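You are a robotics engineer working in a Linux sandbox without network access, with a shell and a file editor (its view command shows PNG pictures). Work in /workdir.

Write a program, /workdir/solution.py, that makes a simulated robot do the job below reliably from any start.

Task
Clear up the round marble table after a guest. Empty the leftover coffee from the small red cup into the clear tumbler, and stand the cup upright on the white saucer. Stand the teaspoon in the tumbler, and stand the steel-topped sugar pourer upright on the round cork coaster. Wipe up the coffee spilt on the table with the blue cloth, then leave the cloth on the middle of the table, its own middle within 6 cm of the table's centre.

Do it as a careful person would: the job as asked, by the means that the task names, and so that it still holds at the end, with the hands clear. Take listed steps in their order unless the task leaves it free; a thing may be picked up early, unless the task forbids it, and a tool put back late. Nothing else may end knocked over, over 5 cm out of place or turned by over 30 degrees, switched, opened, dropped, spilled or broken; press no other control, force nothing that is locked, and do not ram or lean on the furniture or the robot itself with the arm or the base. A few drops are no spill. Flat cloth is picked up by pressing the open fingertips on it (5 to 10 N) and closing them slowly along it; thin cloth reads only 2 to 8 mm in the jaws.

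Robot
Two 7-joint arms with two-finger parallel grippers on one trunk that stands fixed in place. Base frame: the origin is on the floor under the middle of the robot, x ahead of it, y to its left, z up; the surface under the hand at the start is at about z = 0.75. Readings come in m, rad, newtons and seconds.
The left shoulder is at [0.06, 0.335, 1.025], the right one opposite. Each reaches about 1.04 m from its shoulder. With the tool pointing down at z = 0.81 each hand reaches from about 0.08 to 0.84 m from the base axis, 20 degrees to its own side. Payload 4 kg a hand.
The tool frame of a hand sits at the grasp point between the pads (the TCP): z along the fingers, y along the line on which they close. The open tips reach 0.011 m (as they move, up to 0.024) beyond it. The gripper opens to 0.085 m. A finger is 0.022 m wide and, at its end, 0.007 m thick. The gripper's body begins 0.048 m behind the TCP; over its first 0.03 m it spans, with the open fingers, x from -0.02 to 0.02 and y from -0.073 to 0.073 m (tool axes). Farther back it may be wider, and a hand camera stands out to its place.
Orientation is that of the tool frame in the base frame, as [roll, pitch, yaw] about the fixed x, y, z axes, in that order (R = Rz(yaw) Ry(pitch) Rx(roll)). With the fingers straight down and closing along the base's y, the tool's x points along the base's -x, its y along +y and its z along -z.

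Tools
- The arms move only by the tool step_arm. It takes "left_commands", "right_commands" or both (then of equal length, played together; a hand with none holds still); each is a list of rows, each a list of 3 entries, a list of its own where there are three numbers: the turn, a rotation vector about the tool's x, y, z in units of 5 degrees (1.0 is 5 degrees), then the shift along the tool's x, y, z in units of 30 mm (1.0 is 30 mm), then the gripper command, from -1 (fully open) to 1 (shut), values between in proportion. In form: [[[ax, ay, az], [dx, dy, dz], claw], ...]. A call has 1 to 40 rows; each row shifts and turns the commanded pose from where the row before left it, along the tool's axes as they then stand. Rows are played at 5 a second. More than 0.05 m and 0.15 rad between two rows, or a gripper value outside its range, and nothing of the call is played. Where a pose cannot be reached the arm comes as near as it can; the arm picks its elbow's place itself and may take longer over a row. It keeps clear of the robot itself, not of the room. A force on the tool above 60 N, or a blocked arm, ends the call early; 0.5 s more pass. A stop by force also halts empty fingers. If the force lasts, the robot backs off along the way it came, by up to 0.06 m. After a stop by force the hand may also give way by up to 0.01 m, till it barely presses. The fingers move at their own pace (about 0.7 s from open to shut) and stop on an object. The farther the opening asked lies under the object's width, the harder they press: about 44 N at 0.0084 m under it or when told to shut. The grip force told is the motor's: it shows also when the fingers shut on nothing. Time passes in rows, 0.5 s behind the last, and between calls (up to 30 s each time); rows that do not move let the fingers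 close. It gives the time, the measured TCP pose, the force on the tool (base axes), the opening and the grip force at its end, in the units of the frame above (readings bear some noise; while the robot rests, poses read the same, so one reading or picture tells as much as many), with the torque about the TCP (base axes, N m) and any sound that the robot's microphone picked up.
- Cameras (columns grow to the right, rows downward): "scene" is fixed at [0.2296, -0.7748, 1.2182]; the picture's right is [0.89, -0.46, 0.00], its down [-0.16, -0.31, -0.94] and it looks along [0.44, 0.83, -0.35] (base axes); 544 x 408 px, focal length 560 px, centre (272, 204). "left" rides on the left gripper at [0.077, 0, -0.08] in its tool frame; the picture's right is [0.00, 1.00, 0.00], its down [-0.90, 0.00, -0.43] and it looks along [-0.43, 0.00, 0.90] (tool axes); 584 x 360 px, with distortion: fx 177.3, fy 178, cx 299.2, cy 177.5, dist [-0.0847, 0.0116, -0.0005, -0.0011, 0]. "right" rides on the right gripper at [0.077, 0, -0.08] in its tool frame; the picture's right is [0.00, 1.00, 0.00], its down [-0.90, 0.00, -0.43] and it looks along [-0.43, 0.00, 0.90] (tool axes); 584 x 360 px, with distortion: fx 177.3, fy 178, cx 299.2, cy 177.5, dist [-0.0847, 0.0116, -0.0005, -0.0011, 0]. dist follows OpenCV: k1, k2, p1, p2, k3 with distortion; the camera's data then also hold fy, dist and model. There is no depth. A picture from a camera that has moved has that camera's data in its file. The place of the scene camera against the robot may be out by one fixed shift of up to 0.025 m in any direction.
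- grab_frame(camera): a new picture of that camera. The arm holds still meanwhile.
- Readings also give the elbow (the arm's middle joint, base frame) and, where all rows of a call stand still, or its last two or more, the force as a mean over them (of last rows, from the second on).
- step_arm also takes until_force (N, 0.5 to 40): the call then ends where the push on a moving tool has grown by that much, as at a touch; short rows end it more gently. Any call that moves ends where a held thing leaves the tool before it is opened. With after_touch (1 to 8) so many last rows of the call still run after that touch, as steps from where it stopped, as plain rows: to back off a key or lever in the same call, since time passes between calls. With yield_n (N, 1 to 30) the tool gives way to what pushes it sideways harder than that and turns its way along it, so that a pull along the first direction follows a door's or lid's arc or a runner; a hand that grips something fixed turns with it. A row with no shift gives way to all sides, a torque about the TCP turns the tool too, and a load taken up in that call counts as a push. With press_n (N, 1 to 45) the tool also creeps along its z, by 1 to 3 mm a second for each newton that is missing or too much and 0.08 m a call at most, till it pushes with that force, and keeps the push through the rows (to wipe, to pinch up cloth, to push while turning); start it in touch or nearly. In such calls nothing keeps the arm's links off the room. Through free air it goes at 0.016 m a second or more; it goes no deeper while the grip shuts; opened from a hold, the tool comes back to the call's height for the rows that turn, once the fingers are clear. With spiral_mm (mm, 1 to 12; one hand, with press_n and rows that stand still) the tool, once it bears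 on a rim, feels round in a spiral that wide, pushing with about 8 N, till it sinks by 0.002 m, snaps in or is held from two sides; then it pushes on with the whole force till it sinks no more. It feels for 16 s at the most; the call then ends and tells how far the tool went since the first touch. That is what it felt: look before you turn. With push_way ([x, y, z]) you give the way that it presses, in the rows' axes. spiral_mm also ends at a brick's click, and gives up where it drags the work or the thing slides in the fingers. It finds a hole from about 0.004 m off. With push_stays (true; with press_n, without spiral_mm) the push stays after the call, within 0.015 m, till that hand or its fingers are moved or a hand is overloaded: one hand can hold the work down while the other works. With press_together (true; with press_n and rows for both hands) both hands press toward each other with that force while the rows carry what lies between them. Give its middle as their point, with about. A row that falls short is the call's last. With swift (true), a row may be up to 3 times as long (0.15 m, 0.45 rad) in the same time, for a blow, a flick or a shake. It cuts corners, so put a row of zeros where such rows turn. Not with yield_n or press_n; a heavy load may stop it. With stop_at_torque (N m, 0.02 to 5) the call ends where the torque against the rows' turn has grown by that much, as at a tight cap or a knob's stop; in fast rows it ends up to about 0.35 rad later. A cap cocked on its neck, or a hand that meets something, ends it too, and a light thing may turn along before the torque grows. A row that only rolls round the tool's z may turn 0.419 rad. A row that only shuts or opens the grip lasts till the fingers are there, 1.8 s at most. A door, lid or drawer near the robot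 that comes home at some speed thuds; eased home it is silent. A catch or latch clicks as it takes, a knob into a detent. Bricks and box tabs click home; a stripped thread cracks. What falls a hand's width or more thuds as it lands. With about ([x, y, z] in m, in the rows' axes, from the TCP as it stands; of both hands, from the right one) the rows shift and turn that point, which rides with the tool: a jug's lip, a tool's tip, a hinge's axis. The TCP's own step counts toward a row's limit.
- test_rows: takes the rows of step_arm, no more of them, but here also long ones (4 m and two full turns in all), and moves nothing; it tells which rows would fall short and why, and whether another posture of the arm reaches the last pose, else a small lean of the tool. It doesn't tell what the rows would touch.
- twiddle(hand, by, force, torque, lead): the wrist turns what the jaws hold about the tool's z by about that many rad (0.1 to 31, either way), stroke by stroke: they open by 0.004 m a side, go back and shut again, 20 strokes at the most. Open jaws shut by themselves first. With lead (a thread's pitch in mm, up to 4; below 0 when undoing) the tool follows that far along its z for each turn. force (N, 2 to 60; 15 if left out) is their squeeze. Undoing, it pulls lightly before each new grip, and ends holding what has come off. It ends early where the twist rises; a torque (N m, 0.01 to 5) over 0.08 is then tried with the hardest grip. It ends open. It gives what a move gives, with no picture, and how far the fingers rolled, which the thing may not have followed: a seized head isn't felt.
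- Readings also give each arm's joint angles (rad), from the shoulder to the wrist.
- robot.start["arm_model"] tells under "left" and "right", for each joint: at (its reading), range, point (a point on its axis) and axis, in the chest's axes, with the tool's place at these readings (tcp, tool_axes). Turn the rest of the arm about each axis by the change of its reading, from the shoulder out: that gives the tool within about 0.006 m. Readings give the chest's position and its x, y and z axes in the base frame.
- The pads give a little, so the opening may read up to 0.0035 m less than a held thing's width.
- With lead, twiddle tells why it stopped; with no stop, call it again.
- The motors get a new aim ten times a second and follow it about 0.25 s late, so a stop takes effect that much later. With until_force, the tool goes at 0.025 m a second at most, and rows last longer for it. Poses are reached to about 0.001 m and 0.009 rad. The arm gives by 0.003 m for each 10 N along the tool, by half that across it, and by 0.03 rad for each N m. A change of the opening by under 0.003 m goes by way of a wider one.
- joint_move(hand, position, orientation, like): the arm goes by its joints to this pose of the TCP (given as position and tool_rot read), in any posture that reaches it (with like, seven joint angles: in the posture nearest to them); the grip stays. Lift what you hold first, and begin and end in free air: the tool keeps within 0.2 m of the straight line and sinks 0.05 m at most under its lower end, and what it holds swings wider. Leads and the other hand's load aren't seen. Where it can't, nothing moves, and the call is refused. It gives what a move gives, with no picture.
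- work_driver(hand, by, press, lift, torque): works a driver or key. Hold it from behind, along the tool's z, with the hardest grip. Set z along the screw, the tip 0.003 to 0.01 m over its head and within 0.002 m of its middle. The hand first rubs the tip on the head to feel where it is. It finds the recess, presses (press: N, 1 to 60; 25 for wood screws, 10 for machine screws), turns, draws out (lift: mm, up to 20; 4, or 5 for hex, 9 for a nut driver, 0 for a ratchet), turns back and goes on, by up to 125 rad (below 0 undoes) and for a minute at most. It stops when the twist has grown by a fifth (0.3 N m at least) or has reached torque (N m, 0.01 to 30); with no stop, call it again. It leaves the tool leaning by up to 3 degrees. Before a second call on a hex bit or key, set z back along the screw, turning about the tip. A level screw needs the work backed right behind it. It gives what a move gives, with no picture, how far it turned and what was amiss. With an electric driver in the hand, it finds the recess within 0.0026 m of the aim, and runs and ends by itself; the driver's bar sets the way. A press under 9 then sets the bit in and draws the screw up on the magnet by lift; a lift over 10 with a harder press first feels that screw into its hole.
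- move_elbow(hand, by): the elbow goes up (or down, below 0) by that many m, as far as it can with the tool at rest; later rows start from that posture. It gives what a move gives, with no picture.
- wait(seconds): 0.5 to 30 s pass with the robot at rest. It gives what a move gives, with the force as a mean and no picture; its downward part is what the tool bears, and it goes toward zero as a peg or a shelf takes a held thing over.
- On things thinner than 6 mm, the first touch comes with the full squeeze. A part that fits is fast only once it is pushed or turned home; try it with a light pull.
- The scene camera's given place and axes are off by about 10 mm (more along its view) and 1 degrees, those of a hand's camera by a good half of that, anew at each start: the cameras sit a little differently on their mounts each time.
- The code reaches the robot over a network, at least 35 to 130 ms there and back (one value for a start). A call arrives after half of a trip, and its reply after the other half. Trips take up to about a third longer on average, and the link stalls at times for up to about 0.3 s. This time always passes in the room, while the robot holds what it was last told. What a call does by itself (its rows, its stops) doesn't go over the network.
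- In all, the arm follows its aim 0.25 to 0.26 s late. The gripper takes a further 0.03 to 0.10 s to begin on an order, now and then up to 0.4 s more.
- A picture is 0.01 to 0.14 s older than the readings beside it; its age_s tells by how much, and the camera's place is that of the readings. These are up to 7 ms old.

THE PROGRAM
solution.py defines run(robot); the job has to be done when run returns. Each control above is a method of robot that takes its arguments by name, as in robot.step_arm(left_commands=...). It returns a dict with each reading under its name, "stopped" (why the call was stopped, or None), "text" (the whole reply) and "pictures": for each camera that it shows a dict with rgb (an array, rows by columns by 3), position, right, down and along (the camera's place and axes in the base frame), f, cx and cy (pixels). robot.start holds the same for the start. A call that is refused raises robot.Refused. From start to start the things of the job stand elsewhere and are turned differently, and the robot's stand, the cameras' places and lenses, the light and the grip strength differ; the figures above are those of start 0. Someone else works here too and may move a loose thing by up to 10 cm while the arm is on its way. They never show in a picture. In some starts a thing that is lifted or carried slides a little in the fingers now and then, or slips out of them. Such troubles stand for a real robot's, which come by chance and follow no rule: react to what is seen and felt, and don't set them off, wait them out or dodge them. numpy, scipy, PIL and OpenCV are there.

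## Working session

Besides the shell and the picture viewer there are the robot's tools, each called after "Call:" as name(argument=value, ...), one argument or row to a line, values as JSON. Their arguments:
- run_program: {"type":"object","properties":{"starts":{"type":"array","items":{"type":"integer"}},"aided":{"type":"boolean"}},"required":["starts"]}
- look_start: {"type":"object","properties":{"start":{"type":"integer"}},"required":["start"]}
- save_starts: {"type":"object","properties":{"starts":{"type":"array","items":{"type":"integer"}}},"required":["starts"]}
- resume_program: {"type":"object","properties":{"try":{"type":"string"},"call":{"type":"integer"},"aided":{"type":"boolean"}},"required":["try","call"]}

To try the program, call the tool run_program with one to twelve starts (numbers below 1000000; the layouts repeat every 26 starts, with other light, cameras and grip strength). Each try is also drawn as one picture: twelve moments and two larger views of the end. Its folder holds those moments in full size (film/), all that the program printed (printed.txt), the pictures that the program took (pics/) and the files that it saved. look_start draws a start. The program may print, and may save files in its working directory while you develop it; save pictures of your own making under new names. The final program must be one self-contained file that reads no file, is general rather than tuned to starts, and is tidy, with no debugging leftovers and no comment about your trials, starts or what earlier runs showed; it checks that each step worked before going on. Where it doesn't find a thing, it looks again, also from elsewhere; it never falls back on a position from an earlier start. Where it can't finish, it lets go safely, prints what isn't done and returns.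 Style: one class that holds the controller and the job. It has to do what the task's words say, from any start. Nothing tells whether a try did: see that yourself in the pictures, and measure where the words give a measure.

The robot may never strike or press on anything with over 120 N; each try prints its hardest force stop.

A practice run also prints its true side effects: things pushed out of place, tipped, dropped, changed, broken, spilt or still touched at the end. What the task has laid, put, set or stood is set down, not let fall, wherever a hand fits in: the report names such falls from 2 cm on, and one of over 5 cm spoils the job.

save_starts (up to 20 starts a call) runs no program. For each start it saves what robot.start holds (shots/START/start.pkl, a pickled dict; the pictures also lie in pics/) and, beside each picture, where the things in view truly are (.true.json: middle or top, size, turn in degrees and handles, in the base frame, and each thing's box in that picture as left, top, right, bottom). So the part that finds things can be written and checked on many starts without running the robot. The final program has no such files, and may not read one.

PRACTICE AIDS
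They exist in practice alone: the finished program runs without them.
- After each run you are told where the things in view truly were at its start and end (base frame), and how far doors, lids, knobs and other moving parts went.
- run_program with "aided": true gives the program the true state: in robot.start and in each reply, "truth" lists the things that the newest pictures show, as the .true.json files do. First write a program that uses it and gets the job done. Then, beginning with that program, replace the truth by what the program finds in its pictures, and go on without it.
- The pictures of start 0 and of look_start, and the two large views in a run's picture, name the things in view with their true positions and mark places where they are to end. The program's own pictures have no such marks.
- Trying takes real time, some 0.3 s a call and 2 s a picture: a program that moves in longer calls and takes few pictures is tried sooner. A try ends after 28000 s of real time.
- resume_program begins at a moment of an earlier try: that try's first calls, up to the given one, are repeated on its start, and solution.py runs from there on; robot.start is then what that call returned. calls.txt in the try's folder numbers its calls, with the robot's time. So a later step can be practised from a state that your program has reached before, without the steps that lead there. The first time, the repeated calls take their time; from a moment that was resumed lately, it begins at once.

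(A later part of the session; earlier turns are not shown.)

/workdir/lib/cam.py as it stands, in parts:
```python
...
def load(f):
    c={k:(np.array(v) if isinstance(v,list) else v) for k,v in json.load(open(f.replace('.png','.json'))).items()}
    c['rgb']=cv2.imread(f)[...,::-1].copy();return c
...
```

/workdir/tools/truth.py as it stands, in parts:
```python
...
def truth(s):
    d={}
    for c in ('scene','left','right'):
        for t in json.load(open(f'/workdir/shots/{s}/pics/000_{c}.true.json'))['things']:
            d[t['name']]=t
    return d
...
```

```bash
cd /workdir && ls -la . lib tools runs | head -100 && cat lib/kin.py && cat lib/base.py && cat lib/cam.py && cat tools/mont.py tools/truth.py
```

```text
.:
total 40
drwxr-xr-x  9 agent agent 4096 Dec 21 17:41 .
drwxr-xr-x 22 root  root  4096 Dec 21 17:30 ..
drwxr-xr-x  3 agent agent 4096 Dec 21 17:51 lib
drwxr-xr-x  2 agent agent 4096 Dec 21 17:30 pics
drwxr-xr-x 23 agent agent 4096 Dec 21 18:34 runs
drwxr-xr-x 15 agent agent 4096 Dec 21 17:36 shots
-rw-r--r--  1 agent agent 1029 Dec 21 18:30 solution.py
drwxr-xr-x  3 agent agent 4096 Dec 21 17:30 start0
drwxr-xr-x  2 agent agent 4096 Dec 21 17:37 tools
drwxr-xr-x  2 agent agent 4096 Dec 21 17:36 view

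lib:
total 24
drwxr-xr-x 3 agent agent 4096 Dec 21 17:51 .
drwxr-xr-x 9 agent agent 4096 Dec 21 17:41 ..
drwxr-xr-x 2 agent agent 4096 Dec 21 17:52 __pycache__
-rw-r--r-- 1 agent agent 2357 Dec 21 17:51 base.py
-rw-r--r-- 1 agent agent 1222 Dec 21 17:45 cam.py
-rw-r--r-- 1 agent agent 1472 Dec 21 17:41 kin.py

runs:
total 92
drwxr-xr-x 23 agent agent 4096 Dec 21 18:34 .
drwxr-xr-x  9 agent agent 4096 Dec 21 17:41 ..
drwxr-xr-x  4 agent agent 4096 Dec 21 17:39 002_start0
drwxr-xr-x  4 agent agent 4096 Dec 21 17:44 003_start0
drwxr-xr-x  4 agent agent 4096 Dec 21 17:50 004_start0
drwxr-xr-x  4 agent agent 4096 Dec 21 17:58 005_start0
drwxr-xr-x  4 agent agent 4096 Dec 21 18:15 006_start0
drwxr-xr-x  4 agent agent 4096 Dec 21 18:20 007_start0
drwxr-xr-x  4 agent agent 4096 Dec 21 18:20 007_start4
drwxr-xr-x  4 agent agent 4096 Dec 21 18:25 008_start0
drwxr-xr-x  4 agent agent 4096 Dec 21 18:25 008_start2
drwxr-xr-x  4 agent agent 4096 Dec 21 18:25 008_start4
drwxr-xr-x  4 agent agent 4096 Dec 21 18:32 009_start1
drwxr-xr-x  4 agent agent 4096 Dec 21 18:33 009_start10
drwxr-xr-x  4 agent agent 4096 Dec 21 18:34 009_start11
drwxr-xr-x  4 agent agent 4096 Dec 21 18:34 009_start12
drwxr-xr-x  4 agent agent 4096 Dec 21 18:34 009_start2
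drwxr-xr-x  4 agent agent 4096 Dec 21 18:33 009_start3
drwxr-xr-x  4 agent agent 4096 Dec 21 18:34 009_start5
drwxr-xr-x  4 agent agent 4096 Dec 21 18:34 009_start6
drwxr-xr-x  4 agent agent 4096 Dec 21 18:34 009_start7
drwxr-xr-x  4 agent agent 4096 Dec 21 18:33 009_start8
drwxr-xr-x  4 agent agent 4096 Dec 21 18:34 009_start9

tools:
total 20
drwxr-xr-x 2 agent agent 4096 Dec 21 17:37 .
drwxr-xr-x 9 agent agent 4096 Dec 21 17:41 ..
-rw-r--r-- 1 agent agent 1705 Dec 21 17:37 lay.py
-rw-r--r-- 1 agent agent  750 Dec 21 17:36 mont.py
-rw-r--r-- 1 agent agent  413 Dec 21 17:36 truth.py
import numpy as np
from scipy.spatial.transform import Rotation as Rot
def ori(az,tilt):
    return (Rot.from_euler('z',az,degrees=True)*Rot.from_euler('y',-tilt,degrees=True)*Rot.from_euler('x',180,degrees=True)).as_matrix()
class Arm:
    def __init__(s,m,chest):
        s.at=np.array(m['at']);s.rng=np.array(m['range']);s.pt=np.array(m['point'])+chest
        s.ax=np.array(m['axis']);s.ax/=np.linalg.norm(s.ax,axis=1)[:,None]
        s.tcp=np.array(m['tcp'])+chest;s.R=Rot.from_matrix(np.array(m['tool_axes']).T).as_matrix()
        s.K=np.array([np.cross(np.eye(3),a) for a in s.ax]); s.K2=s.K@s.K
    def fk(s,q):
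        q=np.atleast_2d(q);n=len(q)
        R=np.tile(np.eye(3),(n,1,1));t=np.zeros((n,3));P=np.empty((n,7,3));A=np.empty((n,7,3))
        for j in range(7):
            P[:,j]=R@s.pt[j]+t;A[:,j]=R@s.ax[j]
            d=(q[:,j]-s.at[j])[:,None,None]
            R=R@(np.eye(3)+np.sin(d)*s.K[j]+(1-np.cos(d))*s.K2[j])
            t=P[:,j]-R@s.pt[j]
        return R@s.tcp+t,R@s.R,P,A
    def step(s,q,p1,R1,it=3,W=np.ones(7)):
        for _ in range(it):
            p,R,P,A=s.fk(q)
            e=np.concatenate([p1-p,0.3*Rot.from_matrix(R1@R.transpose(0,2,1)).as_rotvec()],1)
            J=np.concatenate([np.cross(A,p[:,None]-P),0.3*A],2).transpose(0,2,1)
            JW=J*W
            q=q+(JW.transpose(0,2,1)@np.linalg.solve(JW@J.transpose(0,2,1)+1e-4*np.eye(6),e[...,None]))[...,0]
            q=np.clip(q,s.rng[:,0],s.rng[:,1])
        return q
import numpy as np, pickle
from kin import *
np.set_printoptions(precision=4,suppress=True,linewidth=160)
def rv(v): return Rot.from_rotvec(v).as_matrix()
def u(az): a=np.radians(az); return np.array([np.cos(a),np.sin(a),0])
Z=np.array([0,0,1.])
class B:
    def __init__(s,robot):
        s.robot=robot;s.r=robot.start;s.g={'left':-1,'right':-1};s.shots=[];s.T={}
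        s.upd(s.r)
    def upd(s,r):
        for t in r.get('truth',[]) or []: s.T[t['name']]=t
    def pose(s,h): return np.array(s.r[h+'_position']), Rot.from_euler('xyz',s.r[h+'_tool_rot']).as_matrix()
    def rows(s,h,poses):
        p,R=s.pose(h);out=[]
        for p1,R1 in poses:
            out.append([list(Rot.from_matrix(R.T@R1).as_rotvec()/np.radians(5)),list(R.T@(p1-p)/0.03),s.g[h]]);p,R=p1,R1
        return out
    def play(s,h,poses,**kw):
        for i in range(0,len(poses),40):
            s.r=s.robot.step_arm(**{h+'_commands':s.rows(h,poses[i:i+40])},**kw)
            if s.r['stopped']: break
        p,R=s.pose(h)
        print(h,'t',s.r['time_s'],'p',p,'err',p-poses[-1][0],Rot.from_matrix(R.T@poses[-1][1]).as_rotvec(),'F',s.r[h+'_wrist_force'],'M',s.r[h+'_moment'],'w',s.r[h+'_gripper_width'],s.r[h+'_gripper_force'],(s.r['stopped'] or '')[:75],'q',s.r[h+'_joint angles'],[l for l in s.r['text'].split('\n') if not l.startswith(('left','right','chest','time','stopped'))])
    def go(s,h,p1,R1=None,v=0.04,w=0.13,**kw):
        p,R=s.pose(h);p1=np.array(p1,float)
        if R1 is None:R1=R
        r=Rot.from_matrix(R.T@R1).as_rotvec()
        n=max(1,int(np.ceil(max(np.linalg.norm(p1-p)/v,np.linalg.norm(r)/w))))
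        s.play(h,[(p+(p1-p)*k/n,R@rv(r*k/n)) for k in range(1,n+1)],**kw)
    def grip(s,h,width,n=1,**kw):
        g0=s.g[h];g=float(np.clip(1-2*width/0.085,-1,1));s.g[h]=g
        s.r=s.robot.step_arm(**{h+'_commands':[[[0,0,0],[0,0,0],g0+(g-g0)*(k+1)/n] for k in range(n)]},**kw)
        print(h,'grip',width,'->',s.r[h+'_gripper_width'],s.r[h+'_gripper_force'],'F',s.r[h+'_wrist_force'],s.r[h+'_position'],s.r['stopped'])
    def wait(s,h,t=1):
        s.r=s.robot.wait(seconds=t);print('wait',s.r[h+'_wrist_force'],s.r[h+'_moment'],s.r[h+'_gripper_width'])
    def snap(s,*cs):
        for c in cs:
            g=s.robot.grab_frame(camera=c);s.upd(g);s.shots.append((c,g,dict(s.r)))
    def save(s): pickle.dump(s.shots,open('shots.pkl','wb'))
import numpy as np,json,cv2
def load(f):
    c={k:(np.array(v) if isinstance(v,list) else v) for k,v in json.load(open(f.replace('.png','.json'))).items()}
    c['rgb']=cv2.imread(f)[...,::-1].copy();return c
def proj(c,P):
    d=np.asarray(P,float)-c['position'];z=d@c['along'];x=d@c['right']/z;y=d@c['down']/z
    if 'dist' in c:
        k1,k2,p1,p2,k3=c['dist'];r=x*x+y*y;g=1+r*(k1+r*(k2+r*k3))
        x,y=x*g+2*p1*x*y+p2*(r+2*x*x),y*g+p1*(r+2*y*y)+2*p2*x*y
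    return np.stack([c['f']*x+c['cx'],c.get('fy',c['f'])*y+c['cy']],-1)
def ortho(c,o,a,b,w,h,res):
    X,Y=np.meshgrid(np.arange(w[0],w[1],res),np.arange(h[0],h[1],res))
    uv=proj(c,o+X[...,None]*a+Y[...,None]*b).astype(np.float32)
    return cv2.remap(c['rgb'],uv[...,0],uv[...,1],cv2.INTER_CUBIC)
def grid(im,w,h,res,step=0.02):
    im=im.copy()
    for x in np.arange(np.ceil(w[0]/step)*step,w[1],step):
        i=int(round((x-w[0])/res));im[:,i:i+1]=im[:,i:i+1]*.6+np.array([0,90,0]);cv2.putText(im,'%d'%round(x*1000),(i,10),0,.33,(255,255,0))
    for x in np.arange(np.ceil(h[0]/step)*step,h[1],step):
        i=int(round((x-h[0])/res));im[i:i+1]=im[i:i+1]*.6+np.array([0,90,0]);cv2.putText(im,'%d'%round(x*1000),(0,i),0,.33,(255,255,0))
    return im
import sys,cv2,numpy as np
def mont(files,cols,out,scale=1.0,gain=1.0):
    ims=[cv2.imread(f) for f in files]
    h=max(i.shape[0] for i in ims);w=max(i.shape[1] for i in ims)
    rows=(len(ims)+cols-1)//cols
    M=np.zeros((rows*h,cols*w,3),np.uint8)
    for k,i in enumerate(ims):
        if gain!=1: i=np.clip(i.astype(float)*gain,0,255).astype(np.uint8)
        i=i.copy()
        cv2.putText(i,files[k][-32:],(3,12),0,0.4,(0,255,0),1)
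        M[k//cols*h:k//cols*h+i.shape[0],k%cols*w:k%cols*w+i.shape[1]]=i
    if scale!=1: M=cv2.resize(M,None,fx=scale,fy=scale,interpolation=cv2.INTER_AREA if scale<1 else cv2.INTER_CUBIC)
    cv2.imwrite(out,M)
if __name__=='__main__':
    mont(sys.argv[4:],int(sys.argv[2]),sys.argv[1],float(sys.argv[3]))
import json,glob,sys
def truth(s):
    d={}
    for c in ('scene','left','right'):
        for t in json.load(open(f'/workdir/shots/{s}/pics/000_{c}.true.json'))['things']:
            d[t['name']]=t
    return d
if __name__=='__main__':
  for s in sys.argv[1:]:
    d=truth(s)
    print(s)
    for n,t in d.items():
        print('   ',n,{k:v for k,v in t.items() if k not in('name','box','tilt','foot_top_z')})
```

View /workdir/view/a.png

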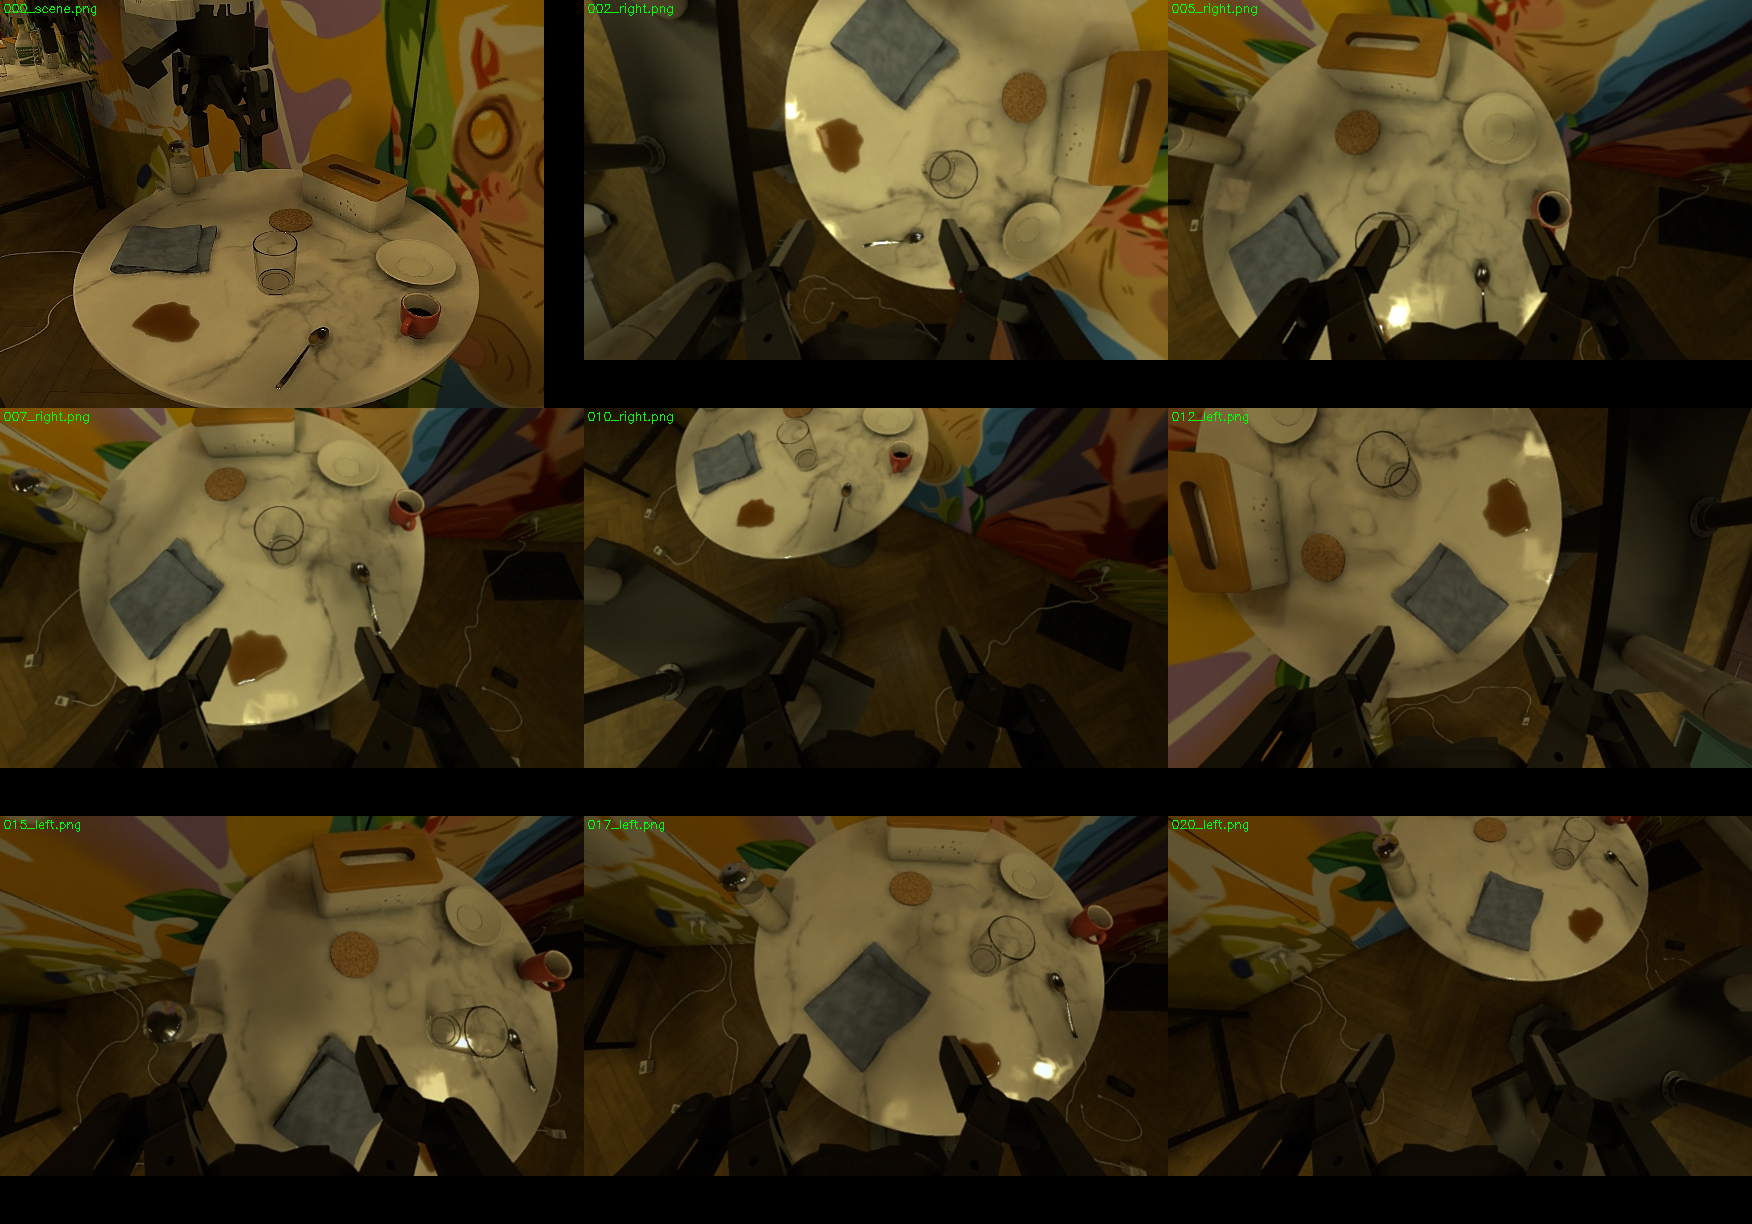

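```bash
cd /workdir && cat solution.py && cat tools/lay.py && python3 - <<'E'
import sys;sys.path.insert(0,'tools')
from truth import truth
import numpy as np,pickle
for s in range(13):
    d=truth(s)
    o=[]
    for n in ['round marble table','espresso cup','tumbler','saucer','teaspoon','sugar pourer','coaster']:
        t=d.get(n)
        if t is None: o.append('%s ?'%n[:5]);continue
        c=t.get('centre',t.get('top'))
        o.append('%s %.3f %.3f %s'%(n.split()[-1][:5],c[0],c[1],round(t['yaw']) if n in('espresso cup','teaspoon') else ''))
    print(s,' | '.join(o))
print(truth(0))
st=pickle.load(open('shots/0/start.pkl','rb'))
print(st.keys()); print(st['arm_model'])
E
```

```text
import sys;sys.path.insert(0,'/workdir/lib')
from base import *
def run(robot):
    b=B(robot);T=b.T
    for c in ('left','right','scene'): b.shots.append((c,{'pictures':{c:robot.start['pictures'][c]},'truth':robot.start['truth']},{k:v for k,v in robot.start.items() if k!='pictures'}))
    C=np.array(T['round marble table']['top'])
    for h,sg in (('right',-1),('left',1)):
        b.go(h,C+[-0.2,sg*0.1,0.27],ori(-sg*90,15),v=.045,w=.145);b.snap(h)
        b.go(h,C+[-0.04,sg*0.2,0.23],ori(-sg*10,35),v=.045,w=.145);b.snap(h)
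        b.go(h,C+[-0.25,sg*0.12,0.22],ori(0,40),v=.045,w=.145);b.snap(h)
        R=ori(-sg*25,35)
        t=b.r['time_s'];q=b.r[h+'_joint angles']
        b.r=robot.joint_move(hand=h,position=[0.3,sg*0.42,1.05],orientation=list(Rot.from_matrix(R).as_euler('xyz')),like=[0.,-0.3,0,2.2,0,0.6,0.])
        print('JM',b.r['time_s']-t,q,b.r[h+'_joint angles'],b.pose(h)[0],b.r['stopped'],[l for l in b.r['text'].split('\n') if not l.startswith(('left_','right_','chest','time'))]);b.snap(h)
    b.save()
import sys,pickle,numpy as np,cv2
sys.path.insert(0,'tools')
from truth import truth
S=[int(a) for a in sys.argv[1:]]
tiles=[]
for s in S:
    d=truth(s); st=pickle.load(open(f'shots/{s}/start.pkl','rb'))
    T=d['round marble table']['top']
    print(s,'table',T,'L',st['left_position'],st['left_tool_rot'],'R',st['right_position'],st['right_tool_rot'],'scene',st['pictures']['scene']['position'],st['pictures']['scene']['f'], 'chest',st['chest position'])
    p=st['pictures']['left']; print('     ',p['f'],p['cx'],p['cy'],p['dist'],p['rgb'].shape, st['pictures']['scene']['rgb'].shape, st['pictures']['scene'].get('dist'))
    im=np.full((400,400,3),255,np.uint8)
    P=lambda x,y:(int(200-(y-T[1])*450),int(200-(x-T[0])*450))
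    cv2.circle(im,P(T[0],T[1]),int(.39*450),(0,0,0))
    for n,t in d.items():
        if 'corners' in t: cv2.polylines(im,[np.array([P(c[0],c[1]) for c in t['corners']])],True,(255,0,0))
        elif 'centre' in t:
            c=t['centre']
            if n=='teaspoon':
                a=np.radians(t['yaw']);u=np.array([np.cos(a),np.sin(a)])*.07
                cv2.line(im,P(c[0]-u[0],c[1]-u[1]),P(c[0]+u[0],c[1]+u[1]),(0,0,0),2); cv2.circle(im,P(c[0]+u[0]*.7,c[1]+u[1]*.7),6,(0,0,0))
            else:
                cv2.circle(im,P(c[0],c[1]),int(t['size'][1]*225),(0,0,255) if 'cup' in n else (0,100,0)); cv2.putText(im,n[:4],P(c[0],c[1]+.03),0,.35,(0,0,0))
            for h in t.get('handles',[]): cv2.circle(im,P(h[0],h[1]),3,(255,0,255),-1)
    cv2.putText(im,f'{s} {T[:2]}',(5,15),0,.5,(0,0,0))
    tiles.append(im)
while len(tiles)%5: tiles.append(np.zeros_like(im))
cv2.imwrite('view/a.png',np.vstack([np.hstack(tiles[i:i+5]) for i in range(0,len(tiles),5)]))
0 table 0.603 0.050  | cup 0.608 -0.295 150 | tumbl 0.618 -0.113  | sauce 0.773 -0.195  | teasp 0.461 -0.126 -157 | poure 0.739 0.284  | coast 0.611 0.222 
1 table 0.653 0.100  | cup 0.550 -0.228 -134 | tumbl 0.407 -0.092  | sauce 0.829 -0.150  | teasp 0.625 0.014 165 | poure 0.776 0.341  | coast 0.676 0.219 
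2 table 0.653 0.100  | cup 0.634 -0.175 -125 | tumbl 0.518 0.043  | sauce 0.685 -0.026  | teasp 0.484 -0.103 137 | poure 0.785 0.439  | coast 0.723 0.198 
3 table 0.603 0.050  | cup 0.588 -0.256 -130 | tumbl 0.573 -0.111  | sauce 0.826 -0.163  | teasp 0.326 -0.079 11 | poure 0.606 0.218  | coast 0.872 0.249 
4 table 0.603 0.050  | cup 0.560 -0.219 151 | tumbl 0.525 0.020  | sauce 0.736 -0.184  | teasp 0.384 -0.136 -163 | poure 0.610 0.323  | coast 0.688 0.148 
5 table 0.653 0.050  | cup 0.548 -0.243 -56 | tumbl 0.513 0.018  | sauce 0.801 -0.217  | teasp 0.515 -0.073 -10 | poure 0.770 0.341  | coast 0.843 0.247 
6 table 0.603 0.050  | cup 0.568 -0.261 134 | tumbl 0.521 0.008  | sauce 0.729 -0.187  | teasp 0.315 -0.129 -50 | poure 0.730 0.375  | coast 0.703 0.139 
7 table 0.653 0.100  | cup 0.626 -0.133 -77 | tumbl 0.590 0.043  | sauce 0.819 -0.134  | teasp 0.443 -0.135 6 | poure 0.721 0.448  | coast 0.670 0.285 
8 table 0.653 0.050  | cup 0.575 -0.229 4 | tumbl 0.537 0.004  | sauce 0.867 -0.172  | teasp 0.447 -0.170 -19 | poure 0.642 0.318  | coast 0.769 0.322 
9 table 0.703 0.050  | cup 0.711 -0.058 -83 | tumbl 0.601 -0.119  | sauce 0.869 -0.210  | teasp 0.492 -0.179 81 | poure 0.711 0.213  | coast 0.803 0.321 
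10 table 0.603 0.000  | cup 0.604 -0.341 -104 | tumbl 0.443 -0.257  | sauce 0.759 -0.217  | teasp 0.471 -0.066 68 | poure 0.721 0.255  | coast 0.867 0.210 
11 table 0.703 0.050  | cup 0.694 -0.290 -175 | tumbl 0.621 -0.040  | sauce 0.850 -0.190  | teasp 0.527 -0.204 12 | poure 0.712 0.409  | coast 0.802 0.105 
12 table 0.603 0.000  | cup 0.593 -0.354 120 | tumbl 0.475 -0.161  | sauce 0.753 -0.221  | teasp 0.355 -0.205 78 | poure 0.769 0.265  | coast 0.685 0.093 
{'espresso cup': {'name': 'espresso cup', 'centre': [0.608, -0.295, 0.778], 'size': [0.084, 0.06, 0.056], 'yaw': 150.0, 'tilt': 0, 'foot_top_z': [0.75, 0.806], 'handles': [[0.575, -0.276, 0.787]], 'box': [234, 179, 258, 207]}, 'tumbler': {'name': 'tumbler', 'centre': [0.618, -0.113, 0.796], 'size': [0.08, 0.078, 0.092], 'yaw': 118.0, 'tilt': 0, 'foot_top_z': [0.75, 0.842], 'box': [297, 179, 328, 219]}, 'saucer': {'name': 'saucer', 'centre': [0.773, -0.195, 0.76], 'size': [0.15, 0.148, 0.02], 'yaw': -6.0, 'tilt': 0, 'foot_top_z': [0.75, 0.77], 'box': [263, 214, 308, 249]}, 'teaspoon': {'name': 'teaspoon', 'centre': [0.461, -0.126, 0.757], 'size': [0.14, 0.029, 0.014], 'yaw': -157.0, 'tilt': 0, 'foot_top_z': [0.75, 0.764], 'handles': [[0.479, -0.118, 0.757]], 'box': [295, 113, 319, 161]}, 'sugar pourer': {'name': 'sugar pourer', 'centre': [0.739, 0.284, 0.817], 'size': [0.068, 0.068, 0.135], 'yaw': -174.0, 'tilt': 0, 'foot_top_z': [0.75, 0.885], 'box': [413, 211, 457, 255]}, 'coaster': {'name': 'coaster', 'centre': [0.611, 0.222, 0.753], 'size': [0.1, 0.1, 0.006], 'yaw': 6.0, 'tilt': 0, 'foot_top_z': [0.75, 0.756], 'box': [402, 173, 433, 202]}, 'microfibre cloth': {'name': 'microfibre cloth', 'centre': [0.426, 0.197, 0.757], 'corners': [[0.552, 0.184, 0.757], [0.416, 0.312, 0.757], [0.308, 0.2, 0.763], [0.451, 0.076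, 0.753]], 'top_z': 0.778, 'box': [381, 76, 469, 172]}, 'round marble table': {'name': 'round marble table', 'top': [0.603, 0.05, 0.75], 'size': [0.55, 0.55], 'yaw': -90.0}}
dict_keys(['stopped', 'text', 'time_s', 'left_position', 'left_tool_rot', 'left_wrist_force', 'left_moment', 'left_gripper_width', 'left_gripper_force', 'left_joint angles', 'left_elbow', 'right_position', 'right_tool_rot', 'right_wrist_force', 'right_moment', 'right_gripper_width', 'right_gripper_force', 'right_joint angles', 'right_elbow', 'chest position', 'chest axes', 'pictures', 'arm_model'])
{'left': {'at': [0.01571, 0.23579, -0.51225, 1.35612, 0.11484, 1.579, 2.62672], 'range': [[-3.05433, 3.05433], [-2.19911, 2.19911], [-3.05433, 3.05433], [0.03491, 2.53073], [-3.05433, 3.05433], [-2.04204, 2.04204], [-3.05433, 3.05433]], 'point': [[0.06, 0.33, -0.1284], [0.0601, 0.3354, 0.0], [0.1093, 0.341, 0.2046], [0.1553, 0.3347, 0.4099], [0.3336, 0.2265, 0.4123], [0.4257, 0.1742, 0.4132], [0.4256, 0.174, 0.2457]], 'axis': [[0.0, 0.0, -1.0], [0.0157, 0.9999, 0.0], [0.2335, -0.0037, 0.9723], [0.4902, 0.864, -0.1145], [0.8702, -0.4926, 0.0083], [0.4927, 0.8702, 0.0001], [0.0001, 0.0, -1.0]], 'slides': [False, False, False, False, False, False, False], 'tcp': [0.4256, 0.174, 0.1037], 'tool_axes': [[-1.0, 0.0002, -0.0001], [0.0002, 1.0, 0.0], [0.0001, 0.0, -1.0]]}, 'right': {'at': [-0.01152, 0.30055, -0.65642, 1.27043, 0.18204, 1.62926, 2.52916], 'range': [[-3.05433, 3.05433], [-2.19911, 2.19911], [-3.05433, 3.05433], [0.03491, 2.53073], [-3.05433, 3.05433], [-2.04204, 2.04204], [-3.05433, 3.05433]], 'point': [[0.06, -0.33, -0.1284], [0.0599, -0.3354, 0.0], [0.1222, -0.3425, 0.2009], [0.1808, -0.3381, 0.403], [0.3474, -0.2134, 0.4164], [0.4339, -0.1525, 0.4226], [0.4338, -0.1524, 0.2552]], 'axis': [[0.0, 0.0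, 1.0], [0.0115, 0.9999, 0.0], [-0.2961, 0.0034, -0.9552], [-0.5738, 0.7988, 0.1807], [-0.817, -0.5736, -0.0586], [-0.5746, 0.8184, 0.0], [-0.0001, -0.0001, 1.0]], 'slides': [False, False, False, False, False, False, False], 'tcp': [0.4338, -0.1524, 0.1131], 'tool_axes': [[-1.0, 0.0003, -0.0001], [0.0003, 1.0, 0.0001], [0.0001, 0.0001, -1.0]]}}
```

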